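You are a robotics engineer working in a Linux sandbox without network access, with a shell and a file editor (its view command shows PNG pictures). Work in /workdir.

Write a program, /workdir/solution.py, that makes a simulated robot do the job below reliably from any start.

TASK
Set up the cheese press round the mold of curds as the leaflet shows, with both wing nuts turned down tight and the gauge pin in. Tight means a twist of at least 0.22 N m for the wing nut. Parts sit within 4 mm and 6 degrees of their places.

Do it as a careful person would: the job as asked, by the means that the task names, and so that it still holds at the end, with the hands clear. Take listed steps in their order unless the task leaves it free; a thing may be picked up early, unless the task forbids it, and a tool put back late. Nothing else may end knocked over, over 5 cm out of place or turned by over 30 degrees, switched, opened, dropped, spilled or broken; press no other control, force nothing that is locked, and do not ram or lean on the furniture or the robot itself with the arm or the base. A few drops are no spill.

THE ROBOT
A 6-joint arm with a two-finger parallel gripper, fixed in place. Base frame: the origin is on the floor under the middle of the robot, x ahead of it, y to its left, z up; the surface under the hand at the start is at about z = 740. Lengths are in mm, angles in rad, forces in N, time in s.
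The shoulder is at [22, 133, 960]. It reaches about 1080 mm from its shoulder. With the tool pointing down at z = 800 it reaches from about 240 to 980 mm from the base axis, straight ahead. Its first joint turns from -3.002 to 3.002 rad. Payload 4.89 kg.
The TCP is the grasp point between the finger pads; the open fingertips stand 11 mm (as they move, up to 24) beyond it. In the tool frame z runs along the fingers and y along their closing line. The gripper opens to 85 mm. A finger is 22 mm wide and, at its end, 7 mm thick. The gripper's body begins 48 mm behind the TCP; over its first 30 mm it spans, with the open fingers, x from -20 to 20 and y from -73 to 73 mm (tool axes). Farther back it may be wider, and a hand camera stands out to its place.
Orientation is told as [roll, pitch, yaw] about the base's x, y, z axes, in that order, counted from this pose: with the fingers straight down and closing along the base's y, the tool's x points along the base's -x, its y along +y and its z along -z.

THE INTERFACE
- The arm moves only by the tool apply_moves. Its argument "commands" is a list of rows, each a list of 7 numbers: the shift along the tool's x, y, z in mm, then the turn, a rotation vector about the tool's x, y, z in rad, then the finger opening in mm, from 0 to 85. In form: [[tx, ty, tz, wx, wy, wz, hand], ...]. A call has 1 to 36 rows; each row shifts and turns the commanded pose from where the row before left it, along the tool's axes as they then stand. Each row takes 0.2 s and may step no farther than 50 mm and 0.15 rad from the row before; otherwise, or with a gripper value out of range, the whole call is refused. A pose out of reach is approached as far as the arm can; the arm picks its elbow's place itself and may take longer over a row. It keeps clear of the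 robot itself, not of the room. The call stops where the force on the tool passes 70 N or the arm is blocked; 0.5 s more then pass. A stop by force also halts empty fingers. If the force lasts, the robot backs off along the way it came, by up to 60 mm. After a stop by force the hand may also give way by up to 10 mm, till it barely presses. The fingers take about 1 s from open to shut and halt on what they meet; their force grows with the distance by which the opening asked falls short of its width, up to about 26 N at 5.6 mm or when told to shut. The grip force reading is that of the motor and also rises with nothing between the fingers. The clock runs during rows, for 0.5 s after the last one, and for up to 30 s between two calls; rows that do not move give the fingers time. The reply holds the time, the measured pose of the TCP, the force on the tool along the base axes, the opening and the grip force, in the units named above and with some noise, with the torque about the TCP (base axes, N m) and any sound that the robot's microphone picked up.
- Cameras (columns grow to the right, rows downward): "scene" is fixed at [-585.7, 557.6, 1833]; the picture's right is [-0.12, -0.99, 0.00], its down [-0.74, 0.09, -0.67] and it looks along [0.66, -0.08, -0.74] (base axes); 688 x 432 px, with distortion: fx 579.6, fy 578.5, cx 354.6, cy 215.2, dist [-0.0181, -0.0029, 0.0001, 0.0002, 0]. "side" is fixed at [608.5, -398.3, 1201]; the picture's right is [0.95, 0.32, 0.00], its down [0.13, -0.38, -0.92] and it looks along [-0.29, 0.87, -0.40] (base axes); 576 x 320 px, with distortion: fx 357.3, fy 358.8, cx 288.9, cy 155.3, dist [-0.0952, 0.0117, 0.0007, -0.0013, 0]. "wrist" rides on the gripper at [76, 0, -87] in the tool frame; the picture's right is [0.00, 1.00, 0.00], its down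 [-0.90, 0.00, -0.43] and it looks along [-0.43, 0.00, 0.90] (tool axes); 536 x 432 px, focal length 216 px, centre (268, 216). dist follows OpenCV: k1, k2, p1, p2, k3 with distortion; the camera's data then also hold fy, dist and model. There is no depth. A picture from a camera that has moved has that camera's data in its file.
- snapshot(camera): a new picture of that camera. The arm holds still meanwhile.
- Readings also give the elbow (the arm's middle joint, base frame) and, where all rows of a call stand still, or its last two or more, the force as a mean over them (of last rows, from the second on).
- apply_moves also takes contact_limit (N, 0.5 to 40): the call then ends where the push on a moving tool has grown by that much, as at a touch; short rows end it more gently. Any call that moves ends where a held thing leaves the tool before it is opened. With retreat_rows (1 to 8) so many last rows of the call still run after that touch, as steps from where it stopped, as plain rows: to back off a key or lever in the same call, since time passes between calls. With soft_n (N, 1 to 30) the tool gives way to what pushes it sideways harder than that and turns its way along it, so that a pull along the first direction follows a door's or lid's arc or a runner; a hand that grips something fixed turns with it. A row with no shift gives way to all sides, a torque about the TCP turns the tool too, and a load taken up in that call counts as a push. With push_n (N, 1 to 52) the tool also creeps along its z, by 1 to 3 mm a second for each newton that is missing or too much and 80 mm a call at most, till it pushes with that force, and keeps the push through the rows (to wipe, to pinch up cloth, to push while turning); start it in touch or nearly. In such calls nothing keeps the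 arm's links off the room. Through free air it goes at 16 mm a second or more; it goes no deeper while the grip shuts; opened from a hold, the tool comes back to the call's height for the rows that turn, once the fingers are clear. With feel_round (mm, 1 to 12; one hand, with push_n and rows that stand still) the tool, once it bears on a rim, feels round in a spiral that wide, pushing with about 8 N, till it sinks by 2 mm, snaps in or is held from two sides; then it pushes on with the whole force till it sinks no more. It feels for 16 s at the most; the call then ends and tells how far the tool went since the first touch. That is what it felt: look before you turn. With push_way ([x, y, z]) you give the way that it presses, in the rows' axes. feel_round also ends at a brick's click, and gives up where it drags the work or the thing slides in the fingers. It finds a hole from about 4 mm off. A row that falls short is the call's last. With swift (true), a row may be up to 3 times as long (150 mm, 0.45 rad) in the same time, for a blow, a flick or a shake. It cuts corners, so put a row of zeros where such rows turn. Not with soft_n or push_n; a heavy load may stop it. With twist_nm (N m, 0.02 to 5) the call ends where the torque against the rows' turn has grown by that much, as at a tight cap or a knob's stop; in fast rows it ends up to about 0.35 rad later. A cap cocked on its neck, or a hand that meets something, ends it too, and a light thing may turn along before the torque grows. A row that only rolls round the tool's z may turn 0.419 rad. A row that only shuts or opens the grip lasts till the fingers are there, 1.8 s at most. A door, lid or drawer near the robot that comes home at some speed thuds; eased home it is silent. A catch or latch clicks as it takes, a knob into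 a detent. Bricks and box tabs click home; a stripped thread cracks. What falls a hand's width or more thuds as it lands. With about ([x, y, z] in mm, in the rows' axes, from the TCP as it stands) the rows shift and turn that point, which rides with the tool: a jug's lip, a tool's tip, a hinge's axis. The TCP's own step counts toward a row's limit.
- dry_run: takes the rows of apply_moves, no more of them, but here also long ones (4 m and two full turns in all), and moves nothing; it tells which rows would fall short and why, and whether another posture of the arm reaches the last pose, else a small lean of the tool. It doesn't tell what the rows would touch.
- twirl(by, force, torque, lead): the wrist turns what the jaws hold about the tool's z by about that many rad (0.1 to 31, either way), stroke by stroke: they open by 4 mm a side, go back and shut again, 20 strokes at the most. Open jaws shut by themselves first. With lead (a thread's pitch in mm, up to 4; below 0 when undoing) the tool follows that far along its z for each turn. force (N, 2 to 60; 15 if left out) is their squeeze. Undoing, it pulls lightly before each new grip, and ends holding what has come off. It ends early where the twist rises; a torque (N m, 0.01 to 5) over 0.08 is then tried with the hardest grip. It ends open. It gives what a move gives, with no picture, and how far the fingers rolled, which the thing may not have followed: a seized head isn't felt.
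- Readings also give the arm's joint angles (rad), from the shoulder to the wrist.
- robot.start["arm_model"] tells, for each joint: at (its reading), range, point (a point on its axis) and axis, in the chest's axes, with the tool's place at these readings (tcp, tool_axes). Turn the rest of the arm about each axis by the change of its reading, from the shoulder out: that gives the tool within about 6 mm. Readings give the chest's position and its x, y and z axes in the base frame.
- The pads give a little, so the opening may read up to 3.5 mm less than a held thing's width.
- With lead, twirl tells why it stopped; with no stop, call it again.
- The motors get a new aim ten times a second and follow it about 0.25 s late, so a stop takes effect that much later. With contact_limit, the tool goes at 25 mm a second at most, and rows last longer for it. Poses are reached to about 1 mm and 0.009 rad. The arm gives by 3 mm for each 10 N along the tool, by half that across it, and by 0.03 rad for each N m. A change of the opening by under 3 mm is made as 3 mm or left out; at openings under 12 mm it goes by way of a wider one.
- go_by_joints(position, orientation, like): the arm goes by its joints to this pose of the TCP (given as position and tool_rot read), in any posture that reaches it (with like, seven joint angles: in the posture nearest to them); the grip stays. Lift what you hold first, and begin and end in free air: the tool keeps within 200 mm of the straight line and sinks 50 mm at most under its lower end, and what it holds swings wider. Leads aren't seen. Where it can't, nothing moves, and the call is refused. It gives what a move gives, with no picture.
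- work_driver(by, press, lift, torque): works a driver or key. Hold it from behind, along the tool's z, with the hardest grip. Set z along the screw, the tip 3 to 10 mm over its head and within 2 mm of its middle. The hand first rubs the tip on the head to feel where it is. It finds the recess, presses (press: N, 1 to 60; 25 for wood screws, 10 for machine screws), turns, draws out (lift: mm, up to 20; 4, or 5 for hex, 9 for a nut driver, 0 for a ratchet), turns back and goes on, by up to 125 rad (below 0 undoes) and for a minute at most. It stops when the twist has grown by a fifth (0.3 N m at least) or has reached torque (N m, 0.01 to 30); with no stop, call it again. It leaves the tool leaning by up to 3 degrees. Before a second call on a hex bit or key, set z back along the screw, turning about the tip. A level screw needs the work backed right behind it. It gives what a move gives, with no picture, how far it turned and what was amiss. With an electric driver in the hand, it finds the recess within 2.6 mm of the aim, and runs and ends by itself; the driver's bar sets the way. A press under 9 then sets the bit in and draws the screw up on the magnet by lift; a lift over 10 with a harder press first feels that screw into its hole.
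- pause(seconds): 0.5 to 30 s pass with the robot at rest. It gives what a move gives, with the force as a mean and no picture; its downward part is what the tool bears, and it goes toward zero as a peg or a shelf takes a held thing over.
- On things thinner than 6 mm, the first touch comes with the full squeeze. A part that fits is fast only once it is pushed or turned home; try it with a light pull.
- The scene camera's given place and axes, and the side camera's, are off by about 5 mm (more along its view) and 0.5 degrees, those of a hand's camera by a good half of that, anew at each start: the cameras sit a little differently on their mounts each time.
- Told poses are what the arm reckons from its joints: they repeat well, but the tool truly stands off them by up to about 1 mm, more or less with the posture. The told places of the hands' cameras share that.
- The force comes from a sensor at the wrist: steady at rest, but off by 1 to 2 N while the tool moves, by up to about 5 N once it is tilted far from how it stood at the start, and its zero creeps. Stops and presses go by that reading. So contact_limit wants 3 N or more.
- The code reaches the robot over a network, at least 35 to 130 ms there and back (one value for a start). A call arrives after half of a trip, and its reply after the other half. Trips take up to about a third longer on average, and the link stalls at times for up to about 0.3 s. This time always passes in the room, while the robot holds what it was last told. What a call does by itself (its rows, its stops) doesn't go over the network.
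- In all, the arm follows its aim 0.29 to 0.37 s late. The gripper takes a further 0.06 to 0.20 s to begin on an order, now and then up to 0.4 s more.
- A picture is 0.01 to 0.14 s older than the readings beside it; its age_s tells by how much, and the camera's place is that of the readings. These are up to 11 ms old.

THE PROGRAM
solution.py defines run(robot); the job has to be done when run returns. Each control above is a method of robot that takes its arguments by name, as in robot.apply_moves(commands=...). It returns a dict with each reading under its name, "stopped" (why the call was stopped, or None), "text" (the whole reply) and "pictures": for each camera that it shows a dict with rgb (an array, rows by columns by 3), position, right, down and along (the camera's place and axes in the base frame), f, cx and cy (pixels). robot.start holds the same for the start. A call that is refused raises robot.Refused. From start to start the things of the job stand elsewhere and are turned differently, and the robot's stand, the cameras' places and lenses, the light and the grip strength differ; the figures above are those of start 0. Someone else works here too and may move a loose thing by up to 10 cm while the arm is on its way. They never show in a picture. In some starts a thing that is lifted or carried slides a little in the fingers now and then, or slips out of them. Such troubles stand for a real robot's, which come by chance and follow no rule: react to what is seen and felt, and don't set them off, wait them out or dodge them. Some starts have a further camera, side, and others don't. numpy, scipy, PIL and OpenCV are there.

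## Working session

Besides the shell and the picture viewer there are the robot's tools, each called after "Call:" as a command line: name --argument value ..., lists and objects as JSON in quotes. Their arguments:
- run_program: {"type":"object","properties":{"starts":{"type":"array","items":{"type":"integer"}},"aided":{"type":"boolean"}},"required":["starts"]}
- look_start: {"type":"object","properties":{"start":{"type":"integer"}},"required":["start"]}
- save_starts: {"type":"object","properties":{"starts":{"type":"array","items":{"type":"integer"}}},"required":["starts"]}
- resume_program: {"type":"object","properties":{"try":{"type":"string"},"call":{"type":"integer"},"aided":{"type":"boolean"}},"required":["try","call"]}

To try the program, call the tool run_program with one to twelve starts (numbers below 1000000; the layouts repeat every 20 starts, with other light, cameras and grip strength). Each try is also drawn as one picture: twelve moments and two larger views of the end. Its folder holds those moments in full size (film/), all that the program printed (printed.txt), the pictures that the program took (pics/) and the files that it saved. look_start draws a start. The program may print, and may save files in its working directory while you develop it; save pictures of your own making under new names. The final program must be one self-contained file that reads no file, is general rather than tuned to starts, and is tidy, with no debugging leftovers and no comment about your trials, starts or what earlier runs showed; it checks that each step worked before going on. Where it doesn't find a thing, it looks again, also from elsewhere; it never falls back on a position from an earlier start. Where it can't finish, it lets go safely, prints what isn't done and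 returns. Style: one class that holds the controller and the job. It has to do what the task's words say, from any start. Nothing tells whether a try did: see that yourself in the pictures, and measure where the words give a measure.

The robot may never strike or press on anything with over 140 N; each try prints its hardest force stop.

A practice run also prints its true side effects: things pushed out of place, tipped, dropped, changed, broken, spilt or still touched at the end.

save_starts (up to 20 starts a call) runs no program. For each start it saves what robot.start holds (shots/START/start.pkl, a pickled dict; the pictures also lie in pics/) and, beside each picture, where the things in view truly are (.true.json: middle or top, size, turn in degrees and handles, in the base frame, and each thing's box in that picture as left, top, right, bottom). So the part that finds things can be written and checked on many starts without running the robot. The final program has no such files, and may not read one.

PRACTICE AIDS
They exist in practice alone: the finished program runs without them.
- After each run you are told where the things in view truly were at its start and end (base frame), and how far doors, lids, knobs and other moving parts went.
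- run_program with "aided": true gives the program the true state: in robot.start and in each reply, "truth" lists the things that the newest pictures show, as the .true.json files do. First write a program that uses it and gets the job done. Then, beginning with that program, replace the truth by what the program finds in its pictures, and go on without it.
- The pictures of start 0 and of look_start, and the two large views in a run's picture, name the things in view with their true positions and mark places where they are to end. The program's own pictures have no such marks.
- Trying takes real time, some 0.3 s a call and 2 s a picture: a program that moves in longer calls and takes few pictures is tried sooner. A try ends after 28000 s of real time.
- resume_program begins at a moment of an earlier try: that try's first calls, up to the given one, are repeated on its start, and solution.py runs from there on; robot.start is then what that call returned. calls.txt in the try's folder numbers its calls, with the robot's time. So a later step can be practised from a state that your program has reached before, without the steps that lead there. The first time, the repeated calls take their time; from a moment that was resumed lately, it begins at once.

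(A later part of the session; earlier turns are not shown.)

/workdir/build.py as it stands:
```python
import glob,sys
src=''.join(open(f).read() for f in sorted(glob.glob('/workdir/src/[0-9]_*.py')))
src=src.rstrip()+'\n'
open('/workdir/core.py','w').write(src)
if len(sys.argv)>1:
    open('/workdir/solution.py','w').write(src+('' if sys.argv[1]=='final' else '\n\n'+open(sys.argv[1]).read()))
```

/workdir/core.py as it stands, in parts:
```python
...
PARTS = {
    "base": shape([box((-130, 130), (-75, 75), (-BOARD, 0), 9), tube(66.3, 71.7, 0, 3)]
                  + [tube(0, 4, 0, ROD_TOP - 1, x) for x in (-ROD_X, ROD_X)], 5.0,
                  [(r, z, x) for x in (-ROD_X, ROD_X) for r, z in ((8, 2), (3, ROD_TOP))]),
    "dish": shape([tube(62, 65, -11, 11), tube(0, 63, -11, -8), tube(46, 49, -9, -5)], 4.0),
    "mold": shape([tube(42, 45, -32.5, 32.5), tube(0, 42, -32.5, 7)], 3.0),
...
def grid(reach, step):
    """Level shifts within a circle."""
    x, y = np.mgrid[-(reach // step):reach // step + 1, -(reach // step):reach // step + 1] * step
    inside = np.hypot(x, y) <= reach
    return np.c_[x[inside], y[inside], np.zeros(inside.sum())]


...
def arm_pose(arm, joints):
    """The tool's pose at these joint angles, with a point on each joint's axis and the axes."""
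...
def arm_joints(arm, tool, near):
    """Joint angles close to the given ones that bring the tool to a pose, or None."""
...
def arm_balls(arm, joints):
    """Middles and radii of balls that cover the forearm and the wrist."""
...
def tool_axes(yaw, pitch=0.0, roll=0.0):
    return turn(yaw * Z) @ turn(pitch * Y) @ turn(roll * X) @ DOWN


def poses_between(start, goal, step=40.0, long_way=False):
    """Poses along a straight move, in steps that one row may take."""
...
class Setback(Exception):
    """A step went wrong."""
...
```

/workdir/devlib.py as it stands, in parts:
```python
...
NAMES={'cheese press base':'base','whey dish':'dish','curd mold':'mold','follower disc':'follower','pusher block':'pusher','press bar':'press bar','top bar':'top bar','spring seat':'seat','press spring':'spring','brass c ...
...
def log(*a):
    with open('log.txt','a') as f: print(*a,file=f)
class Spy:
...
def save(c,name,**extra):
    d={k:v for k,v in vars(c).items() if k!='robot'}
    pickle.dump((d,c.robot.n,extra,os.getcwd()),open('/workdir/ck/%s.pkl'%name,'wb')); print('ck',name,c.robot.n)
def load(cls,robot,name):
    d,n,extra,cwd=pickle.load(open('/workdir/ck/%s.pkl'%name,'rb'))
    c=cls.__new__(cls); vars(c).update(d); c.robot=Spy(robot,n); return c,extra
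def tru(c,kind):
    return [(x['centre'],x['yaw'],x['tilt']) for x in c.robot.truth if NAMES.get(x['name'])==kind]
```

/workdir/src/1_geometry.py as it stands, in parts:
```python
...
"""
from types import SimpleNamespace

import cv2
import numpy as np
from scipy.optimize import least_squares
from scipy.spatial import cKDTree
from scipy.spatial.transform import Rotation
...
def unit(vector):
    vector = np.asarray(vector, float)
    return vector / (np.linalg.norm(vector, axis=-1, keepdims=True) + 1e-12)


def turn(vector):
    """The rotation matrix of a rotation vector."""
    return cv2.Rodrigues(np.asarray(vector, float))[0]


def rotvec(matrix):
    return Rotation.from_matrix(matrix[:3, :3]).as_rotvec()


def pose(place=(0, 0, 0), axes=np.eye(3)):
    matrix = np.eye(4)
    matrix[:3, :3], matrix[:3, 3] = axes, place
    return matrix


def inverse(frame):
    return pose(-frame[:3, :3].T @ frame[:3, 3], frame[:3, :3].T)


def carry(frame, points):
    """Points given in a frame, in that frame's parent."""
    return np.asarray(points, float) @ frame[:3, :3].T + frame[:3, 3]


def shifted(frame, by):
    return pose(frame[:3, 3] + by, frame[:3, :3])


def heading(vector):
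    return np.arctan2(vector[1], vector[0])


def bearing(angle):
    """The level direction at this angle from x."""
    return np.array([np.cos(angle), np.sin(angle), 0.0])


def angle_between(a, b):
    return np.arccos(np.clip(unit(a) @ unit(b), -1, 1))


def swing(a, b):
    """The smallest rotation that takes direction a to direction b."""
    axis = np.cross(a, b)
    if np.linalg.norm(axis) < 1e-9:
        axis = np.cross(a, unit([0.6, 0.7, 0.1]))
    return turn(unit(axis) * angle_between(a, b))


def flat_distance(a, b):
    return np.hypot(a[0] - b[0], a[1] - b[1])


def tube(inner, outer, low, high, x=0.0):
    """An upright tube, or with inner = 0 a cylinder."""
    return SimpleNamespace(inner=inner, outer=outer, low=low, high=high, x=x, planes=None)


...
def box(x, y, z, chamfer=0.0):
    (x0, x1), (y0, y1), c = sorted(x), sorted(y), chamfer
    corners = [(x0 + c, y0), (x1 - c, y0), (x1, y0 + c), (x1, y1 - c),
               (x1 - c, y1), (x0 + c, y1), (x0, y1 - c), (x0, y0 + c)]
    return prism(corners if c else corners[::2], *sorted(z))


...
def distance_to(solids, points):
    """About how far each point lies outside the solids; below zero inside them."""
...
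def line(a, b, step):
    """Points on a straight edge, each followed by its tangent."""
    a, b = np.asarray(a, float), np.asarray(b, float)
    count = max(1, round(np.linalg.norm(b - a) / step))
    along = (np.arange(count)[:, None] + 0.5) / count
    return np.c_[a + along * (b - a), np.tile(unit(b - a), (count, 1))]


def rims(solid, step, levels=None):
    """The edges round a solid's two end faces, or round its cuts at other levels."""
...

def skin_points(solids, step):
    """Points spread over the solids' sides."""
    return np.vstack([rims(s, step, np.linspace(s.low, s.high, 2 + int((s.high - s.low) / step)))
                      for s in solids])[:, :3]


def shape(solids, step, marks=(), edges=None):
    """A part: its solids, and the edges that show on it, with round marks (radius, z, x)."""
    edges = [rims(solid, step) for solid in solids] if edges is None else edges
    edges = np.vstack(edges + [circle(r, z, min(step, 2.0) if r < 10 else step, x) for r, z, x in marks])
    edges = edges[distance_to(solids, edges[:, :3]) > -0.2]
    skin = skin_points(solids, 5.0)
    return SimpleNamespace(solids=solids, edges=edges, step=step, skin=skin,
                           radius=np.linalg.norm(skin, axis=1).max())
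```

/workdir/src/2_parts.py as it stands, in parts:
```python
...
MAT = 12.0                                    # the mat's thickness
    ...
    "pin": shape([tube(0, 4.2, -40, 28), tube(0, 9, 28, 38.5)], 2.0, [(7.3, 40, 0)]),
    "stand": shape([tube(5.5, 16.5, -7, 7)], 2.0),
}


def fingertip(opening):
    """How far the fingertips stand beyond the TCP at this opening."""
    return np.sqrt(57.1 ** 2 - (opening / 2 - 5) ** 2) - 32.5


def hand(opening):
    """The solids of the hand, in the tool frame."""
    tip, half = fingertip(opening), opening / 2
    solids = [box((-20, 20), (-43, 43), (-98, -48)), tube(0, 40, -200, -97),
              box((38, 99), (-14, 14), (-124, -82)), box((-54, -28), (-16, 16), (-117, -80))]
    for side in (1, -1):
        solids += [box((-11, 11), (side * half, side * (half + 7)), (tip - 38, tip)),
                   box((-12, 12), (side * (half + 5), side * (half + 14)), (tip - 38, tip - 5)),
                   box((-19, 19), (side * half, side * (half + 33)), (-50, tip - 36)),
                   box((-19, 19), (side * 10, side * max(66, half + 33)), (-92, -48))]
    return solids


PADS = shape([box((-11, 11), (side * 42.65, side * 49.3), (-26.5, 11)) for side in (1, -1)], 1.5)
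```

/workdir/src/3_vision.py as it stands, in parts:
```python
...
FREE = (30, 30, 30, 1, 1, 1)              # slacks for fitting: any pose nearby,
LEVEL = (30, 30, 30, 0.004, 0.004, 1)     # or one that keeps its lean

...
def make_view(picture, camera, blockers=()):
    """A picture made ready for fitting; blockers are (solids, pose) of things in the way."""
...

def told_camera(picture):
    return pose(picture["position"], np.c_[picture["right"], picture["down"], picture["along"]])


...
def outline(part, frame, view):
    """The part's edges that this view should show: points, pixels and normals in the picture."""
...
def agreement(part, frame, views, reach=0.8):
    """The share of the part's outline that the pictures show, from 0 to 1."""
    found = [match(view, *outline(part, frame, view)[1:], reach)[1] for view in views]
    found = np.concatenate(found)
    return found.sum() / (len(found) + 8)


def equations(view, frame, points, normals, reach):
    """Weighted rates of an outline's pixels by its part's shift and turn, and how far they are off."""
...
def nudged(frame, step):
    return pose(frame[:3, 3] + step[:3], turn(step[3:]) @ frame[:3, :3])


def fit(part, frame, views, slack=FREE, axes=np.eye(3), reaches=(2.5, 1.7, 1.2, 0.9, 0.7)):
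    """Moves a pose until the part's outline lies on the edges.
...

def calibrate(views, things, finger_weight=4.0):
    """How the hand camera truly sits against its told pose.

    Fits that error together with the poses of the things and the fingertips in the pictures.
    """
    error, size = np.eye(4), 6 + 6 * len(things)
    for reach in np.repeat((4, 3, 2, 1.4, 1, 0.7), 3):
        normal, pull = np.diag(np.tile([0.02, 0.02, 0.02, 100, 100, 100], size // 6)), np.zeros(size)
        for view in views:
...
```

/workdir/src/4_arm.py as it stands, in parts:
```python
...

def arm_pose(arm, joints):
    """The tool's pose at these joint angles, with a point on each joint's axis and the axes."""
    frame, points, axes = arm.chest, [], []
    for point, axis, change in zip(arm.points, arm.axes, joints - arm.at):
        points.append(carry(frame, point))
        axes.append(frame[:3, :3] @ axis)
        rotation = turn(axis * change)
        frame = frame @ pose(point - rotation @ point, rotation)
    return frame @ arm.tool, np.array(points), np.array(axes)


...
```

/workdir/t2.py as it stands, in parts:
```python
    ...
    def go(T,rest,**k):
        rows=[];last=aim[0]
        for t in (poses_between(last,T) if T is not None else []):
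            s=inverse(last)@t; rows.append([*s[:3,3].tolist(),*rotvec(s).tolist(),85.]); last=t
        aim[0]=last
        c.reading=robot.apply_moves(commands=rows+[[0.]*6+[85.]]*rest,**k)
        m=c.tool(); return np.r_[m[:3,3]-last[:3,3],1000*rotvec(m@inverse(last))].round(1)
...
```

```bash
cd /workdir && cat runs/012_start17/log.txt
```

```text
jog [ 0.1  1.  -0.2 -4.9 -2.2  0. ]
jog [-0.1  1.  -0.4 -4.9 -2.2  5. ]
jog [ 0.7  1.1 -0.9 -4.9 -2.2 -1. ]
jog [ 0.6  1.1 -0.1 -4.9 -2.2  2. ]
jog [ 0.3  1.1 -0.4 -4.9 -2.2  2. ]
jog [ 0.6  1.4 -0.8 -4.2 -2.9  2. ]
jog [ 0.3  1.3 -0.5 -4.9 -2.3  1. ]
jog [ 0.1  1.2 -0.1 -4.9 -2.3  1. ]
jogz [ 0.8  0.9 -0.6 -4.9 -2.2 -4. ]
jogz [ 0.4  0.8 -0.4 -4.9 -2.2 -6. ]
jogz [ 0.2  0.9 -0.1 -4.9 -2.2  0. ]
jogz [ 0.4  1.  -0.3 -4.9 -2.2 -2. ]
jogz [ 0.2  1.  -0.5 -4.9 -2.2 -4. ]
jogz [ 0.8  1.  -0.7 -4.9 -2.2 -6. ]
jogz [ 0.4  1.1  0.  -4.9 -2.3  1. ]
jogz [ 0.1  1.1 -0.2 -4.9 -2.3 -1. ]
pitch jogz [ 0.9  0.9 -0.5 -4.9 -2.2 -3. ]
pitch jogz [ 0.6  0.9 -0.2 -3.5 -3.6 -3. ]
pitch jogz [ 0.5  0.9 -0.6 -5.   4.9 -3. ]
pitch jogz [ 0.9  1.2 -0.5 -3.6  3.5 -3. ]
pitch jogz [ 0.8  1.2 -0.1 -2.1  2.1 -3. ]
pitch jogz [ 0.9  0.2 -0.4 -0.7  0.7 -3. ]
pitch jogz [ 0.7  0.3 -0.8  0.7 -0.7 -3. ]
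pitch jogz [ 0.6  0.4 -0.4 -6.3 -3.6 -2.9]
pitch jog [ 0.7  1.  -0.4 -4.3  1.4 -1. ]
pitch jog [ 0.6  1.  -0.3 -2.8 -0.  -3. ]
pitch jog [ 0.3  0.2 -0.1 -1.4 -1.4 -3. ]
pitch jog [ 1.1  0.3 -0.5 -0.7 -2.1 -3. ]
pitch jog [ 0.8  0.4 -0.6  2.1 -2.1 -3. ]
pitch jog [ 0.8  0.7 -0.7 -5.7 -0.1  1. ]
pitch jog [ 0.6  0.7 -0.1 -2.1 -2.2  3. ]
pitch jog [ 0.4  0.7 -0.4 -1.4 -2.8  1. ]
slow [ 0.4  0.6 -0.2 -1.4 -2.8  1. ]
slow [ 0.4  0.8 -0.3 -1.4 -2.8  1. ]
slow [ 0.4  0.8 -0.7 -1.4 -2.8  1. ]
slow [ 0.6 -0.2 -0.5 -1.4 -2.8  1. ]
slow [ 0.6  0.  -0.3 -1.4 -2.8  1. ]
slow [ 0.6 -0.1 -0.8 -1.4 -2.8  1. ]
slow [ 0.8 -0.3 -0.4 -1.4 -2.8  1. ]
slow [ 0.9 -0.1 -0.5 -1.4 -2.8  1. ]
slow [ 0.6  0.  -0.1 -1.4 -2.8  1. ]
slow [ 0.6 -0.3 -0.4 -1.4 -2.8  1. ]
```

```bash
cd /workdir
python3 - <<'EOF'
s=open('/workdir/src/1_geometry.py').read()
old=s[s.index("def skin_points"):s.index("def shape")]
new='''def skin_points(solids, step):
    """Points spread over the solids' sides and tops."""
    points = []
    for solid in solids:
        levels = np.linspace(solid.low, solid.high, 2 + int((solid.high - solid.low) / step))
        points.append(rims(solid, step, levels)[:, :3])
        if solid.planes is not None or not solid.inner:
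            rim = rims(solid, 2 * step, [solid.high])[:, :3]
            middle = rim.mean(0)
            rings = np.linalg.norm(rim - middle, axis=1).min() // (2 * step) + 1
            points += [middle + (rim - middle) * k / rings for k in np.arange(rings)]
    return np.vstack(points)


'''
s=s.replace(old,new)
open('/workdir/src/1_geometry.py','w').write(s)

s=open('/workdir/src/2_parts.py').read()
s=s[:s.index("def fingertip")]+'''def fingertip(opening):
    """How far the fingertips stand beyond the TCP at this opening."""
    return np.sqrt(57.1 ** 2 - (opening / 2 - 5) ** 2) - 32.2


@lru_cache(maxsize=None)
def hand(opening):
    """The solids of the hand in the tool frame, and points on those that may come near a top."""
    tip, half = fingertip(opening), opening / 2
    solids = [box((38, 99), (-14, 14), (-124, -82)), box((-54, -28), (-16, 16), (-117, -80)),
              tube(0, 40, -200, -97), box((-20, 20), (-43, 43), (-98, -48))]
    for side in (1, -1):
        solids += [box((-11, 11), (side * half, side * (half + 7)), (tip - 38, tip)),
                   box((-8, 8), (side * (half + 5), side * (half + 14)), (tip - 38, tip - 9)),
                   box((-19, 19), (side * half, side * (half + 33)), (-50, tip - 36)),
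                   box((-19, 19), (side * 10, side * max(66, half + 33)), (-92, -48))]
    return SimpleNamespace(solids=solids, skin=np.vstack([rims(solid, 3.0) for solid in solids])[:, :3])


def open_pads():
    """The open finger pads, with the edges of them that the hand camera sees."""
    solids, edges = [], []
    for side in (1, -1):
        near, far, back, tip = side * 42.65, side * 49.3, -26.2, 10.3
        solids.append(box((-11, 11), (near, far), (back, tip)))
        path = [(-11, near, -12), (-11, near, tip), (11, near, tip), (11, far, tip),
                (11, far, back), (11, near, back), (11, near, tip)]
        edges += [line(a, b, 1.3) for a, b in zip(path, path[1:])]
    return shape(solids, 1.3, edges=edges)


def pinch(centre, closing, approach, width, depth, direct=True):
    """A way to take a part: the fingertips go so deep past the middle of the two contacts.

    Only a direct pinch leaves the part free to be put in its place.
    """
    return SimpleNamespace(frame=pose(centre, np.c_[np.cross(closing, approach), closing, approach]),
                           width=width, depth=depth, direct=direct)


def across(z, width, depth):
    """The pinches across a round part."""
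    return [pinch(z * Z, way, -Z, width, depth) for way in ROUND]


def endways(z, width, approach):
    """The pinches of a part's two ends."""
    return [pinch(z * Z, side * Z, approach, width, 6, False) for side in (1, -1)]


PADS = open_pads()
ROUND = [bearing(angle) for angle in np.radians(np.arange(0, 360, 15))]
PINCHES = {
    "dish": [pinch(63.5 * side * way + 4 * Z, way, -Z, 4, 6) for way in ROUND for side in (1, -1)],
    "mold": [pinch(43.5 * side * way + 22 * Z, way, -Z, 4, 10) for way in ROUND for side in (1, -1)],
    "follower": across(5, 25, 8),
    "pusher": across(10, 54, 8),
    "press bar": [pinch(x * X, side * Y, -Z, 34, 6) for x in (0, 12, -12, 24, -24) for side in (1, -1)],
    "seat": across(0, 25.6, 6) + endways(0, 8, X),
    "spring": across(4, 17, 7) + endways(0, 32, X),
    "top bar": [pinch(x * X, side * Y, -Z, 28, 5) for x in (0, 12, -12, 24, -24) for side in (1, -1)],
    "collar": across(0, 21.6, 6) + endways(0, 8, X),
    "nut": [pinch(3.5 * Z, side * X, -Z, 42, 6) for side in (1, -1)] + endways(-2.5, 15, Y),
    "pin": across(33, 18, 6),
}
SMALL = ("seat", "spring", "collar", "nut")

'''
s=s.replace('''    "stand": shape([tube(5.5, 16.5, -7, 7)], 2.0),
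''','''    "stand": shape([tube(5.5, 16.5, -7, 7)], 2.0),
    "rod": shape([tube(0, 4, -60, -1)], 1.5, [(3, 0, 0)]),
    "mat": shape([box((-420, 420), (-160, 160), (-MAT, 0), 12)], 12.0),
    "leaflet": shape([box((-250, 250), (0, 6), (0, 300))], 20.0),
''')
open('/workdir/src/2_parts.py','w').write(s)
s=open('/workdir/src/1_geometry.py').read()
s=s.replace("from types import SimpleNamespace\n","from functools import lru_cache\nfrom itertools import product\nfrom types import SimpleNamespace\n").replace("from scipy.optimize import least_squares\n","")
open('/workdir/src/1_geometry.py','w').write(s)

s=open('/workdir/src/3_vision.py').read()
s=s[:s.index("def calibrate")]+'''def calibrate(views, thing):
    """How the hand camera truly sits against its told pose.

    Fits that error to the open finger pads and to a level thing of known height, whose place
    is fitted along with it.
    """
    error = np.eye(4)
    for reach in np.repeat((4, 3, 2, 1.4, 1, 0.7), 3):
        normal, pull = np.diag([0.02, 0.02, 0.02, 100, 100, 100, 0.02, 0.02, 1e6, 1e9, 1e9, 100]), np.zeros(12)
        for view in views:
            for seen_in, part, frame, weight, loose in ((view, thing.part, thing.pose, 1, 1),
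                                                        (behind(view, [], 0), PADS, view.tool, 4, 0)):
                points, _, normals = outline(part, frame, seen_in)
                rate, off = equations(view, frame, points, normals, reach)
                axes, lever = view.camera[:3, :3], frame[:3, 3] - view.camera[:3, 3]
                row = np.c_[-rate[:, :3] @ axes, -(rate[:, 3:] + np.cross(lever, rate[:, :3])) @ axes, loose * rate]
                normal, pull = normal + weight * row.T @ row, pull + weight * row.T @ off
        step = np.linalg.solve(normal, pull)
        change = nudged(np.eye(4), step[:6])
        error, thing.pose = error @ change, nudged(thing.pose, step[6:])
        for view in views:
            view.camera = view.camera @ change
    return error

'''
s=s.replace('''def told_camera(picture):''','''def behind(view, blockers, keep=1):
    """The same view with other things in the way; keep is how many of the old ones stay."""
    return SimpleNamespace(**{**vars(view), "blockers": view.blockers[:keep] + blockers})


def told_camera(picture):''')
s=s.replace('''LEVEL = (30, 30, 30, 0.004, 0.004, 1)     # or one that keeps its lean''','''LEVEL = (30, 30, 0.05, 1e-3, 1e-3, 1)     # or one that keeps its height and lean''')
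open('/workdir/src/3_vision.py','w').write(s)
EOF
cat > src/5_control.py <<'EOF'

# ---------------------------------------------------------------------------- the controller and the job

class CheesePress:
    """Drives the robot through the leaflet's steps."""

    def __init__(self, robot):
        self.robot, self.reading = robot, robot.start
        model = robot.start["arm_model"]
        self.turning = [i for i, axis in enumerate(model["axis"]) if any(axis)]
        at, limits, points, axes = (np.array(model[key], float)[self.turning]
                                    for key in ("at", "range", "point", "axis"))
        self.arm = SimpleNamespace(
            at=at, limits=limits, points=points, axes=unit(axes),
            chest=pose(robot.start["chest position"], np.transpose(robot.start["chest axes"])),
            tool=pose(model["tcp"], Rotation.from_matrix(np.transpose(model["tool_axes"])).as_matrix()))
        self.opening = 85.0             # as last asked for
        self.table = 740.0              # the height of the table's top
        self.base = self.mat = None
        self.things = []                # all that is known to stand about
        self.held = self.grip = None    # the thing in the fingers, and its pose in the tool frame
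        self.mount = inverse(self.tool()) @ told_camera(robot.start["pictures"]["wrist"])
        self.mount_error = np.eye(4)

    # ------------------------------------------------------------------------ moving

    def tool(self):
        roll, pitch, yaw = self.reading["tool_rot"]
        return pose(self.reading["position"], tool_axes(yaw, pitch, roll))

    def joints(self):
        return np.array(self.reading["joint angles"], float)[self.turning]

    def force(self):
        return np.array(self.reading.get("mean force", self.reading["ft_force"]))

    def send(self, poses, rest=0, **options):
        """Runs through poses, then stands still for some rows; tells why the call stopped, if it did."""
        rows, last = [], self.tool()
        for target in poses:
            step = inverse(last) @ target
            rows.append([*step[:3, 3].tolist(), *rotvec(step).tolist(), float(self.opening)])
            last = target
        rows += [[0.0] * 6 + [float(self.opening)]] * rest
        for first in range(0, len(rows), 36):
            self.reading = self.robot.apply_moves(commands=rows[first:first + 36], **options)
            if self.reading["stopped"]:
                return self.reading["stopped"]
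        return None

    def glide(self, goal, step=40.0, rest=1, **options):
        """A straight move."""
        return self.send(poses_between(self.tool(), goal, step), rest, **options)

    def shift(self, by, step=40.0, **options):
        return self.glide(shifted(self.tool(), by), step, **options)

    def align(self, goal):
        """A short straight move that ends as near its goal as the arm's smallest steps allow."""
        if self.glide(goal):
            raise Setback(self.reading["stopped"])
        miss = np.r_[goal[:3, 3] - self.tool()[:3, 3], rotvec(goal @ inverse(self.tool()))]
        steps = np.round(0.9 * miss / SMALLEST)
        if steps.any():
            self.glide(nudged(self.tool(), steps * SMALLEST))

    def feel(self, by, step=1.0, limit=4.0):
        """A slow move that ends at a touch; tells whether it did."""
        return bool(self.shift(by, step, rest=0, contact_limit=limit))

    def set_fingers(self, opening):
        self.opening = float(np.clip(opening, 0, 85))
        self.send([], rest=3)

    # ------------------------------------------------------------------------ keeping clear

    def obstacles(self, *ignore):
        """Points on all the things that the arm has to keep off."""
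        return np.vstack([[(0, 0, -1e4)]] + [
            carry(thing.pose, thing.part.skin) for thing in self.others(self.held, *ignore)])

    def others(self, *ignore):
        return [thing for thing in self.things if not any(thing is other for other in ignore)]

    def floor(self, points):
        """The height of the mat or the table under each point."""
        local = carry(inverse(self.mat.pose), points) * (1, 1, 0) - MAT / 2 * Z
        return self.table + MAT * (distance_to(self.mat.part.solids, local) < 1.0)

    def headroom(self, tool, opening):
        """How far the hand is above the mat and the table."""
        points = carry(tool, hand(round(opening)).skin)
        return (points[:, 2] - self.floor(points)).min()

    def clearance(self, tool, opening, points, joints=None, grip=None):
        """The narrowest gap between the points and the hand; if given, also its arm and its load."""
        near = carry(inverse(tool), points[np.linalg.norm(points - tool[:3, 3], axis=1) < 210])
        gaps = [distance_to(hand(round(opening)).solids, near)]
        if grip is not None:
            gaps.append(distance_to(self.held.part.solids, carry(inverse(grip), near)))
        if joints is not None:
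            middles, radii = arm_balls(self.arm, joints)
            gaps.append(middles[:, 2] - radii - self.table - MAT)
            high = points[points[:, 2] > (middles[:, 2] - radii).min() - 30]
            if len(high):
                gaps.append(cKDTree(high).query(middles)[0] - radii)
        return np.concatenate(gaps).min(initial=60.0)

    def within_limits(self, joints, margin=0.04):
        return joints is not None and bool(
            ((joints > self.arm.limits[:, 0] + margin) & (joints < self.arm.limits[:, 1] - margin)).all()
            and abs(np.sin(joints[4])) > 0.25)

    def posture(self, tool):
        """The joint angles for a pose, elbow up as at the start, or None where it is out of reach."""
        joints = self.arm.at.copy()
        start = arm_pose(self.arm, joints)[0]
        joints[0] += heading(tool[:3, 3]) - heading(start[:3, 3])
        start = arm_pose(self.arm, joints)[0]
        level = pose(tool[:3, 3], swing(start[:3, 2], tool[:3, 2]) @ start[:3, :3])
        for stage in poses_between(start, level, 300)[2::3] + [level]:
            joints = arm_joints(self.arm, stage, joints)
            if joints is None:
                return None
        joints[5] = (joints[5] + rotvec(inverse(level) @ tool)[2] + np.pi) % (2 * np.pi) - np.pi
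        return joints if self.within_limits(joints, 0.1) else None

    def way_to(self, goal, margin):
        """Poses of a free way to a goal: straight if that will do, else up, across and down."""
        start, points = self.tool(), self.obstacles()
        openings = {round(self.reading["grip_width"])} | (set() if self.held else {round(self.opening)})

        def gap(tool, joints=None):
            return min(self.clearance(tool, opening, points, joints, self.grip) for opening in openings)

        def free(way):
            joints = self.joints()
            for before, tool in zip([start] + way, way):
                joints = arm_joints(self.arm, tool, joints)
                least = ends if min(flat_distance(tool[:3, 3], end[:3, 3]) for end in (start, goal)) < 1 else margin
                if (not self.within_limits(joints, 0.01) or gap(tool, joints) < least
                        or gap(shifted(tool, (before - tool)[:3, 3] / 2)) < ends):
                    return False
            return True

        ends = min(margin, gap(start, self.joints()) - 1.5, gap(goal, self.posture(goal)) - 1.5)
        for height, long_way in product((100, 130, 190, 260, 310, 370), (False, True)):
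            over = [shifted(end, max(0, self.table + height - end[2, 3]) * Z) for end in (start, goal)]
            way = poses_between(*over, long_way=long_way)
            if over[0][2, 3] > start[2, 3]:
                way = poses_between(start, over[0]) + [over[0]] + way
            if over[1][2, 3] > goal[2, 3]:
                way = way + [over[1]] + poses_between(over[1], goal)
            if free(way):
                return way
        return None

    def travel(self, goal, margin=18.0):
        """Goes through free air to a pose and comes to rest there."""
        way = self.way_to(goal, margin)
        if way is None:
            raise Setback("no free way for the arm")
        if self.send(way, rest=1):
            raise Setback(self.reading["stopped"])

    # ------------------------------------------------------------------------ looking

    def snap(self):
        return self.robot.snapshot(camera="wrist")["pictures"]["wrist"]

    def view(self, picture=None):
        """A calibrated view of the hand camera, with the tool's pose at that moment."""
        picture = self.snap() if picture is None else picture
        told = told_camera(picture)
        tool = told @ inverse(self.mount)
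        view = make_view(picture, told @ self.mount_error,
                         [(hand(round(self.reading["grip_width"])).solids[3:], tool)])
        view.tool = tool
        return view

    def among(self, views, place, *ignore):
        """The views with the known things around a place in the way."""
        near = [(thing.part.solids, thing.pose) for thing in self.others(*ignore)
                if flat_distance(thing.pose[:3, 3], place) < thing.part.radius + 110]
        return [behind(view, near) for view in views]

    def look_at(self, place, spots=((70, 0), (-5, 65), (-5, -65))):
        """Close views of a place; each spot is where it is to lie along the tool's x and y."""
        self.opening, views, points = 85.0, [], self.obstacles()
        for spot in spots:
            for lift, swerve in product((105, 145, 190, 250), (0, 0.7, -0.7, 1.5, -1.5, 2.3, -2.3)):
                axes = tool_axes(heading(self.base.pose[:3, 1]) + swerve)
                tool = pose(place + lift * Z - axes @ (*spot, 0), axes)
                joints = self.posture(tool)
                if joints is not None and self.clearance(tool, 85, points, joints) > 18:
                    self.travel(tool)
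                    views.append(self.view())
                    break
        if len(views) < min(2, len(spots)):
            raise Setback("no free place to look from")
        return views

    def refit(self, thing, views, slack=FREE, axes=np.eye(3)):
        """Fits a thing's pose to the views; tells how well they agree with it."""
        views = self.among(views, thing.pose[:3, 3], thing)
        thing.pose = fit(thing.part, thing.pose, views, slack, axes)
        return agreement(thing.part, thing.pose, views)

EOF
cat > src/7_hands.py <<'EOF'
    # ------------------------------------------------------------------------ taking things

    def grasps(self, thing):
        """The free ways to take a thing, best first."""
        points, found = self.obstacles(thing), []
        points = points[np.linalg.norm(points - thing.pose[:3, 3], axis=1) < 330]
        small = thing.kind in SMALL
        for way, twist in product(PINCHES[thing.kind], np.radians(np.arange(-180, 180, 15)) if small else [0]):
            frame = thing.pose @ way.frame @ pose(axes=turn(twist * Y))
            slope = np.arcsin(np.clip(frame[2, 1], -1, 1))
            skew = np.clip(slope, -0.33, 0.33) if thing.kind == "nut" and way.direct else 0.0
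            axes = turn(skew * unit(np.cross(Z, frame[:3, 1]))) @ frame[:3, :3]
            lean = angle_between(axes[:, 2], -Z)
            if lean > 0.85 or small and abs(slope - skew) > 0.45:
                continue
            for aside, play in product((0, 4, -4) if small else [0], (12, 7)):
                beyond = way.depth + way.width / 2 * abs(np.sin(skew))
                tool = pose(frame[:3, 3] - axes @ (aside, 0, fingertip(way.width) - beyond), axes)
                openings = (way.width, way.width + play)
                short = max(0, 0.6 - min(self.headroom(tool, w) for w in openings)) / np.cos(lean)
                if short > way.depth - 0.3:
                    continue
                tool = tool @ pose(-short * Z)
                gap = min(self.clearance(tool @ pose(-back * Z), openings[1], points) for back in (0, 20))
                if gap > 1.0:
                    cost = (lean + 0.7 * abs(twist) * way.direct + 0.25 * max(0, 3 - way.depth + short)
                            + 0.2 * max(0, 6 - gap) + 0.03 * max(0, 18 - gap) + 0.03 * abs(aside) + 0.15 * (play < 12)
                            + 0.02 * abs(way.frame[0, 3]) * thing.kind.endswith("bar")
                            + 0.05 * angle_between(-axes[:, 0], tool[:3, 3] * (1, 1, 0)))
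                    found.append(SimpleNamespace(tool=tool, width=way.width, opening=openings[1],
                                                 direct=way.direct, cost=cost))
        for grasp in sorted(found, key=lambda grasp: grasp.cost):
            ends = [(tool, self.posture(tool)) for tool in (grasp.tool, grasp.tool @ pose(-STANDOFF * Z))]
            if all(joints is not None and self.clearance(tool, grasp.opening, points, joints) > 1.0
                   for tool, joints in ends):
                yield grasp

    def pick(self, thing, grasp):
        """Takes a thing and lifts it a little."""
        self.opening = grasp.opening
        self.travel(grasp.tool @ pose(-STANDOFF * Z))
        before = thing.pose
        seen = self.refit(thing, [self.view()], (2, 2, 0.1, 0.01, 0.01, 0.03))
        moved = thing.pose[:3, 3] - before[:3, 3]
        log('pre', thing.kind, seen, moved)
        if seen < 0.25 or np.linalg.norm(moved) > 3:
            raise Setback(f"the {thing.kind} is no longer where it was")
        goal = shifted(grasp.tool, moved)
        if self.feel(goal[:3, 3] - 9 * goal[:3, 2] - self.tool()[:3, 3], 3.0, 5.0):
            raise Setback(f"something is in the way of the {thing.kind}")
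        self.align(goal @ pose(-7 * Z))
        if self.feel(goal[:3, 3] - self.tool()[:3, 3]):
            if np.linalg.norm(goal[:3, 3] - self.tool()[:3, 3]) > 2.5:
                raise Setback(f"something is in the way of the {thing.kind}")
            self.shift(Z)
        self.set_fingers(grasp.width - 9)
        self.held, self.grip = thing, inverse(self.tool()) @ thing.pose
        self.grip[1, 3] = (inverse(goal) @ thing.pose)[1, 3]
        self.width = self.reading["grip_width"]
        if not -3.6 < self.width - grasp.width < 2.5:
            raise Setback(f"the {thing.kind} is not properly between the fingers")
        if self.shift(30 * Z, 10.0):
            raise Setback(self.reading["stopped"])

    def let_go(self, play=12.0, back=35.0):
        """Opens the fingers and draws them back."""
        thing, tool = self.held, self.tool()
        thing.pose = tool @ self.grip
        self.held = self.grip = None
        self.set_fingers(self.width + play)
        self.shift(-back * tool[:3, 2], 12.0)

    # ------------------------------------------------------------------------ putting things in place

    def placings(self, thing, grip, width, slot):
        """Tool poses that bring a thing in this grip down to a slot, best first.

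        Each comes with how far above its seat the thing has to be let go.
        """
        points, found = self.obstacles(thing), []
        spins = (0, np.pi) if thing.kind.endswith("bar") else np.radians(np.arange(0, 360, 15))
        flips = (0, np.pi) if thing.kind in ("seat", "spring", "collar") else (0,)
        for spin, flip in product(spins, flips):
            tool = slot.pose @ pose(axes=turn(spin * Z) @ turn(flip * X)) @ inverse(grip)
            joints = self.posture(tool) if tool[2, 2] < 0.25 else None
            if joints is None or self.posture(shifted(tool, (slot.drop + HOVER) * Z)) is None:
                continue
            for short in np.arange(0, max(1, slot.drop - 22), 3.0):
                raised = shifted(tool, short * Z)
                gap = min(self.clearance(raised, w, points) for w in (width, width + 12))
                room = gap if gap < 0.8 else self.clearance(raised, width, points[points[:, 2] < 0], self.posture(raised))
                if gap >= 0.8 and room > 15:
                    cost = (0.03 * short + 0.05 * max(0, 10 - gap) + angle_between(tool[:3, 2], -Z)
                            + 0.1 * np.abs(joints - self.joints()).max())
                    found.append(SimpleNamespace(tool=tool, short=short, cost=cost))
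                    break
        return sorted(found, key=lambda placing: placing.cost)

EOF
echo
```

```text
(no output)
```

```bash
cd /workdir && python3 - <<'EOF'
s=open('/workdir/src/5_control.py').read()
old=s[s.index("    def clearance("):s.index("    def within_limits")]
new='''    def clearance(self, tool, opening, points, grip=None):
        """The narrowest gap between the points and the hand, with its load if a grip is given."""
        near = carry(inverse(tool), points[np.linalg.norm(points - tool[:3, 3], axis=1) < 210])
        gaps = distance_to(hand(round(opening)).solids, near)
        if grip is not None:
            gaps = np.minimum(gaps, distance_to(self.held.part.solids, carry(inverse(grip), near)))
        return gaps.min(initial=60.0)

    def arm_is_free(self, joints, points, margin=12.0):
        """Whether joint angles are within their limits and keep the arm's links off everything."""
        if not self.within_limits(joints):
            return False
        middles, radii = arm_balls(self.arm, joints)
        lowest = (middles[:, 2] - radii).min() - margin
        high = points[points[:, 2] > lowest]
        return lowest > self.table + MAT and not (len(high) and (cKDTree(high).query(middles)[0] < radii + margin).any())

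'''
s=s.replace(old,new)
old=s[s.index("        def gap(tool, joints=None)"):s.index("        for height, long_way")]
new='''        def gap(tool):
            return min(self.clearance(tool, opening, points, self.grip) for opening in openings)

        def free(way):
            joints = self.joints()
            for before, tool in zip([start] + way, way):
                joints = arm_joints(self.arm, tool, joints)
                upright = min(flat_distance(tool[:3, 3], end[:3, 3]) for end in (start, goal)) < 1
                if (not self.arm_is_free(joints, points, 6.0) or gap(tool) < (least if upright else margin)
                        or gap(shifted(tool, (before - tool)[:3, 3] / 2)) < least):
                    return False
            return True

        least = min(margin, gap(start) - 1.5, gap(goal) - 1.5)
'''
s=s.replace(old,new)
s=s.replace('''                joints = self.posture(tool)
                if joints is not None and self.clearance(tool, 85, points, joints) > 18:''','''                if self.clearance(tool, 85, points) > 18 and self.arm_is_free(self.posture(tool), points):''')
s=s.replace("def within_limits(self, joints, margin=0.04)","def within_limits(self, joints, margin=0.02)")
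s=s.replace("        self.held = self.grip = None    # the thing in the fingers, and its pose in the tool frame\n","        self.held = self.grip = None    # the thing in the fingers, and its pose in the tool frame\n        self.width = 0.0                # the opening that was read on taking it\n")
open('/workdir/src/5_control.py','w').write(s)

s=open('/workdir/src/7_hands.py').read()
s=s.replace('''        points, found = self.obstacles(thing), []
        points = points[np.linalg.norm(points - thing.pose[:3, 3], axis=1) < 330]
''','''        everything, found = self.obstacles(thing), []
        points = everything[np.linalg.norm(everything - thing.pose[:3, 3], axis=1) < 260]
''')
s=s.replace('''            ends = [(tool, self.posture(tool)) for tool in (grasp.tool, grasp.tool @ pose(-STANDOFF * Z))]
            if all(joints is not None and self.clearance(tool, grasp.opening, points, joints) > 1.0
                   for tool, joints in ends):
                yield grasp''','''            before = grasp.tool @ pose(-STANDOFF * Z)
            if (self.clearance(before, grasp.opening, points) > 1.0
                    and all(self.arm_is_free(self.posture(tool), everything) for tool in (grasp.tool, before))):
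                yield grasp''')
old=s[s.index("                room = gap if"):s.index("                    cost = (0.03 * short")]
s=s.replace(old,'''                if gap > 0.8 and self.arm_is_free(arm_joints(self.arm, raised, joints), points):
''')
s+='''    def study_grip(self, view):
        """Finds how the held thing sits in the fingers now."""
        thing, tool = self.held, view.tool
        slack = (1.5, 0.3, 0.7, 0.01, 0.05, 0.01)
        frame = fit(thing.part, tool @ self.grip, [view], slack, tool[:3, :3])
        seen = agreement(thing.part, frame, [view])
        grip = inverse(tool) @ frame
        log('grip', thing.kind, seen, grip[:3, 3] - self.grip[:3, 3], np.degrees(rotvec(grip @ inverse(self.grip))))
        self.grip = grip

    def study_slot(self, slot, view):
        """Corrects a slot by the edges that are to guide the held thing."""
        view = behind(view, [(self.held.part.solids, view.tool @ self.grip)])
        was, now = [], []
        for guide in slot.guides:
            was.append(guide.pose[:3, 3])
            views = self.among([view], was[-1], self.held, self.base, guide)
            views[0].blockers.append(view.blockers[1])
            frame = fit(guide.part, guide.pose, views, (1, 1, 0.05, 1e-3, 1e-3, 0.003))
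            log('guide', guide.kind, agreement(guide.part, frame, views), frame[:3, 3] - was[-1])
            now.append(frame[:3, 3])
        spin = heading(now[-1] - now[0]) - heading(was[-1] - was[0]) if len(now) > 1 else 0.0
        slot.pose = nudged(slot.pose, np.r_[np.mean(now, 0) - np.mean(was, 0), 0, 0, spin])

    def install(self, slot):
        """Carries the held thing to its slot, lowers it in and lets go."""
        thing = self.held
        placings = self.placings(thing, self.grip, self.width, slot)
        if not placings:
            raise Setback(f"no way to bring the {thing.kind} to its place")
        placing = placings[0]
        own = inverse(slot.pose) @ placing.tool @ self.grip
        aside = 32 * placing.tool[:3, 1] * thing.kind.endswith("bar")
        self.travel(shifted(placing.tool, (slot.drop + HOVER) * Z + aside), 15.0)
        view = self.view()
        self.study_grip(view)
        self.study_slot(slot, view)
        seated = slot.pose @ own @ inverse(self.grip)
        self.align(shifted(seated, (slot.drop + 8) * Z))
        enter = min(slot.drop + 3, 8)
        for offset in NEARBY:
            self.align(shifted(seated, (slot.drop + 3) * Z + offset))
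            free = self.force()
            touched = self.feel(-(3 + enter) * Z)
            sunk = seated[2, 3] + slot.drop - self.tool()[2, 3]
            log('tap', thing.kind, offset, touched, sunk)
            if not touched or sunk > min(slot.drop / 2, 4):
                break
            self.shift(4 * Z, rest=0)
        else:
            raise Setback(f"the {thing.kind} doesn't go in")
        left = self.tool()[2, 3] - seated[2, 3] - placing.short
        if not touched:
            self.send([], rest=3)
            log('side', self.force() - free)
            if left > 8:
                touched = self.feel(-(left - 6) * Z, 2.0, 5.0)
            if not touched:
                touched = self.feel(-(self.tool()[2, 3] - seated[2, 3] - (placing.short or -8)) * Z)
        self.send([], rest=3)
        log('down', thing.kind, touched, placing.short, self.tool()[2, 3] - seated[2, 3], self.force() - free)
        self.let_go()

'''
open('/workdir/src/7_hands.py','w').write(s)
s=open('/workdir/src/4_arm.py').read()
s=s.replace('''
def arm_pose(''','''
SMALLEST = np.r_[1, 1, 1, np.radians([0.5, 0.5, 0.5])]      # the arm's smallest shifts and turns
STANDOFF = 40.0     # from this far the hand has a last look at what it is about to take
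HOVER = 26.0        # and from this high above it at the place where that is to go
NEARBY = sorted(grid(3.2, 1.0), key=np.linalg.norm)


def arm_pose(''',1)
open('/workdir/src/4_arm.py','w').write(s)
EOF
cat > t3.py <<'EOF'
import sys; sys.path.insert(0,"/workdir")
from devlib import *
def thing(kind,frame): return SimpleNamespace(kind=kind,part=PARTS[kind],pose=frame,placed=False)
def setup(robot):
    c=CheesePress(Spy(robot))
    for x in robot.start['truth']:
        k=NAMES.get(x['name'])
        if k: c.things.append(thing(k,pose(np.array(x['centre'])-(75*Z if k=='base' else 0),turn(Z*np.radians(x['yaw'])))))
    c.base=[t for t in c.things if t.kind=='base'][0]
    if c.base.pose[0,0]<0: c.base.pose=c.base.pose@pose(axes=turn(np.pi*Z))
    B=c.base.pose; u,v=B[:3,0],B[:3,1]; yaw=heading(v); P=B[:3,3]*[1,1,0]
    pin=[t for t in c.things if t.kind=='pin'][0]
    R=turn(-np.pi/4*Z)
    c.mat=thing('mat',pose(pin.pose[:3,3]*[1,1,0]-R@[375,-99,-752],R))
    c.things.append(thing('stand',pose(pin.pose[:3,3]*[1,1,0]+759*Z)))
    c.things.append(thing('leaflet',c.mat.pose@pose([-110,195,-12],turn(-.52*X))))
    views=[];ms=[]
    for du,dv,z,dy,pit in ((0,-70,1060,0,-.4),(0,-70,1060,0,.35),(0,-70,1060,1.5,0),(0,-70,1060,-1.5,0)):
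        c.travel(pose(P+du*u+dv*v+z*Z,tool_axes(yaw+dy,pit)))
        p=c.snap(); ms.append(inverse(c.tool())@told_camera(p)); views.append(p)
    m=np.mean(ms,0); c.mount=pose(m[:3,3],Rotation.from_matrix(m[:3,:3]).as_matrix())
    views=[c.view(p) for p in views]
    c.mount_error=calibrate(views,c.base)
    print(c.mount_error[:3,3],rotvec(c.mount_error)*100,c.base.pose[:3,3])
    return c
def slot(c,kind,guides,at,z,drop):
    p=np.array(at,float); p[2]=c.base.pose[2,3]+z
    return SimpleNamespace(pose=pose(p,turn(Z*heading(c.base.pose[:3,0]))),drop=drop,guides=guides)
def do(c,t,s):
    a=c.refit(t,c.look_at(t.pose[:3,3])); log('look',t.kind,a,t.pose[:3,3],np.degrees(angle_between(t.pose[:3,2],Z)))
    g=next(c.grasps(t)); c.pick(t,g); c.install(s); t.placed=True
    e=t.pose
    a=c.refit(t,c.look_at(t.pose[:3,3],((0,55),(0,-55))))
    print(t.kind,round(a,2),'rel',carry(inverse(c.base.pose),t.pose[:3,3]),'tilt',np.degrees(angle_between(t.pose[:3,2],Z)).round(1),'expected',carry(inverse(c.base.pose),e[:3,3]),tru(c,t.kind))
    save(c,t.kind.replace(' ','')+'_2')
def run(robot):
    c=setup(robot)
    g=lambda k:[t for t in c.things if t.kind==k][0]
    try:
        do(c,g('dish'),slot(c,'dish',[c.base],c.base.pose[:3,3],11,3))
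        do(c,g('mold'),slot(c,'mold',[g('dish')],g('dish').pose[:3,3],35.5,3))
        do(c,g('follower'),slot(c,'follower',[g('mold')],g('mold').pose[:3,3],57.5,25))
        do(c,g('pusher'),slot(c,'pusher',[g('follower')],g('follower').pose[:3,3],89,2))
    except Setback as e: print('SETBACK',e)
EOF
python3 build.py t3.py
```

```text
(no output)
```

Call:
run_program --starts '[2]' --aided true

```text
start 2: the program ran to its end; ended at 13 s after 8 calls; force stops 0; side effects: none; picture: runs/013_start2/film.png
truly, at the start (base frame, mm): cheese press base middle [573.0, 582.0, 853.0], turned 133.0 degrees; whey dish middle [406.0, 760.0, 763.0], turned -45.0 degrees; curd mold middle [265.0, 803.0, 784.0], turned -45.0 degrees; follower disc middle [293.0, 654.0, 766.0], turned -45.0 degrees; pusher block middle [179.0, 679.0, 771.0], turned -32.0 degrees; press bar middle [374.0, 492.0, 760.0], turned -18.0 degrees; top bar middle [802.0, 421.0, 758.0], turned -45.0 degrees; spring seat middle [626.0, 173.0, 744.0], turned 2.0 degrees; press spring middle [781.0, 365.0, 768.0], turned -108.0 degrees; brass collar middle [780.0, 274.0, 756.0], turned -148.0 degrees; spring seat middle [589.0, 308.0, 756.0], turned -68.0 degrees; press spring middle [542.0, 292.0, 768.0], turned 157.0 degrees; brass collar middle [621.0, 233.0, 756.0], turned 60.0 degrees; gauge pin middle [707.0, 205.0, 792.0], turned -45.0 degrees; wing nut middle [663.0, 304.0, 760.0], turned 31.0 degrees; wing nut middle [694.0, 447.0, 760.0], turned -142.0 degrees
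truly, at the end (base frame, mm): cheese press base middle [573.0, 582.0, 853.0], turned 133.0 degrees; whey dish middle [406.0, 760.0, 763.0], turned -45.0 degrees; curd mold middle [265.0, 803.0, 784.0], turned -45.0 degrees; follower disc middle [293.0, 654.0, 766.0], turned -45.0 degrees; pusher block middle [179.0, 679.0, 771.0], turned -32.0 degrees; press bar middle [374.0, 492.0, 760.0], turned -18.0 degrees; top bar middle [802.0, 421.0, 758.0], turned -45.0 degrees; spring seat middle [626.0, 173.0, 744.0], turned 2.0 degrees; press spring middle [781.0, 365.0, 768.0], turned -108.0 degrees; brass collar middle [780.0, 274.0, 756.0], turned -148.0 degrees; spring seat middle [589.0, 308.0, 756.0], turned -68.0 degrees; press spring middle [542.0, 292.0, 768.0], turned 157.0 degrees; brass collar middle [621.0, 233.0, 756.0], turned 60.0 degrees; gauge pin middle [707.0, 205.0, 792.0], turned -45.0 degrees; wing nut middle [663.0, 304.0, 760.0], turned 31.0 degrees; wing nut middle [694.0, 447.0, 760.0], turned -142.0 degrees
[ 0.05 -0.97 -0.74] [-0.27  0.37 -0.24] [572.32 583.04 778.  ]
SETBACK no free way for the arm
```

```bash
cd /workdir && python3 - <<'EOF'
s=open('/workdir/src/5_control.py').read()
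s=s.replace("least = min(margin, gap(start) - 1.5, gap(goal) - 1.5)","least = min(5.0, gap(start) - 1.5, gap(goal) - 1.5)")
s=s.replace('''                if self.clearance(tool, 85, points) > 18 and self.arm_is_free(self.posture(tool), points):
''','''                if (self.clearance(tool, 85, points) > 18 and self.arm_is_free(self.posture(tool), points)
                        and self.way_to(tool)):
''')
s=s.replace("def way_to(self, goal, margin):","def way_to(self, goal, margin=16.0):").replace("def travel(self, goal, margin=18.0):","def travel(self, goal):").replace("way = self.way_to(goal, margin)","way = self.way_to(goal)")
open('/workdir/src/5_control.py','w').write(s)
s=open('/workdir/src/7_hands.py').read()
s=s.replace("* Z + aside), 15.0)","* Z + aside))")
open('/workdir/src/7_hands.py','w').write(s)
EOF
python3 build.py t3.py
```

```text
(no output)
```

Call:
run_program --starts '[2]' --aided true

```text
start 2: the program ran to its end; ended at 203 s after 118 calls; force stops 0; side effects: none; picture: runs/014_start2/film.png
truly, at the start (base frame, mm): cheese press base middle [573.0, 582.0, 853.0], turned 133.0 degrees; whey dish middle [406.0, 760.0, 763.0], turned -45.0 degrees; curd mold middle [265.0, 803.0, 784.0], turned -45.0 degrees; follower disc middle [293.0, 654.0, 766.0], turned -45.0 degrees; pusher block middle [179.0, 679.0, 771.0], turned -32.0 degrees; press bar middle [374.0, 492.0, 760.0], turned -18.0 degrees; top bar middle [802.0, 421.0, 758.0], turned -45.0 degrees; spring seat middle [626.0, 173.0, 744.0], turned 2.0 degrees; press spring middle [781.0, 365.0, 768.0], turned -108.0 degrees; brass collar middle [780.0, 274.0, 756.0], turned -148.0 degrees; spring seat middle [589.0, 308.0, 756.0], turned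 -68.0 degrees; press spring middle [542.0, 292.0, 768.0], turned 157.0 degrees; brass collar middle [621.0, 233.0, 756.0], turned 60.0 degrees; gauge pin middle [707.0, 205.0, 792.0], turned -45.0 degrees; wing nut middle [663.0, 304.0, 760.0], turned 31.0 degrees; wing nut middle [694.0, 447.0, 760.0], turned -142.0 degrees
truly, at the end (base frame, mm): cheese press base middle [573.0, 582.0, 853.0], turned 133.0 degrees; whey dish middle [573.0, 582.0, 790.0], turned -110.0 degrees; curd mold middle [572.0, 582.0, 815.0], turned -98.0 degrees; follower disc middle [571.0, 583.0, 837.0], turned -83.0 degrees; pusher block middle [571.0, 583.0, 851.0], turned -86.0 degrees; press bar middle [374.0, 492.0, 760.0], turned -18.0 degrees; top bar middle [802.0, 421.0, 758.0], turned -45.0 degrees; spring seat middle [626.0, 173.0, 744.0], turned 2.0 degrees; press spring middle [781.0, 365.0, 768.0], turned -108.0 degrees; brass collar middle [780.0, 274.0, 756.0], turned -148.0 degrees; spring seat middle [589.0, 308.0, 756.0], turned -68.0 degrees; press spring middle [542.0, 292.0, 768.0], turned 157.0 degrees; brass collar middle [621.0, 233.0, 756.0], turned 60.0 degrees; gauge pin middle [707.0, 205.0, 792.0], turned -45.0 degrees; wing nut middle [665.0, 305.0, 760.0], turned 31.0 degrees; wing nut middle [695.0, 447.0, 761.0], turned -142.0 degrees
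[-0.07 -0.85 -0.86] [-0.23  0.39 -0.26] [572.27 582.99 778.  ]
dish 0.59 rel [ 0.63 -0.45 11.86] tilt 0.5 expected [ 1.13 -0.   11.85] [([573.0, 582.0, 790.0], -110.0, 0)]
ck dish_2 34
mold 0.66 rel [-0.38 -0.79 37.2 ] tilt 0.8 expected [ 0.05 -0.87 37.07] [([572.0, 582.0, 815.0], -98.0, 0)]
ck mold_2 60
follower 0.66 rel [-1.72 -1.35 58.55] tilt 1.9 expected [-0.62 -0.72 58.43] [([571.0, 583.0, 837.0], -83.0, 0)]
ck follower_2 90
pusher 0.67 rel [-1.52 -0.91 75.16] tilt 0.6 expected [-1.78 -0.64 81.49] [([571.0, 583.0, 851.0], -86.0, 0)]
ck pusher_2 118
```

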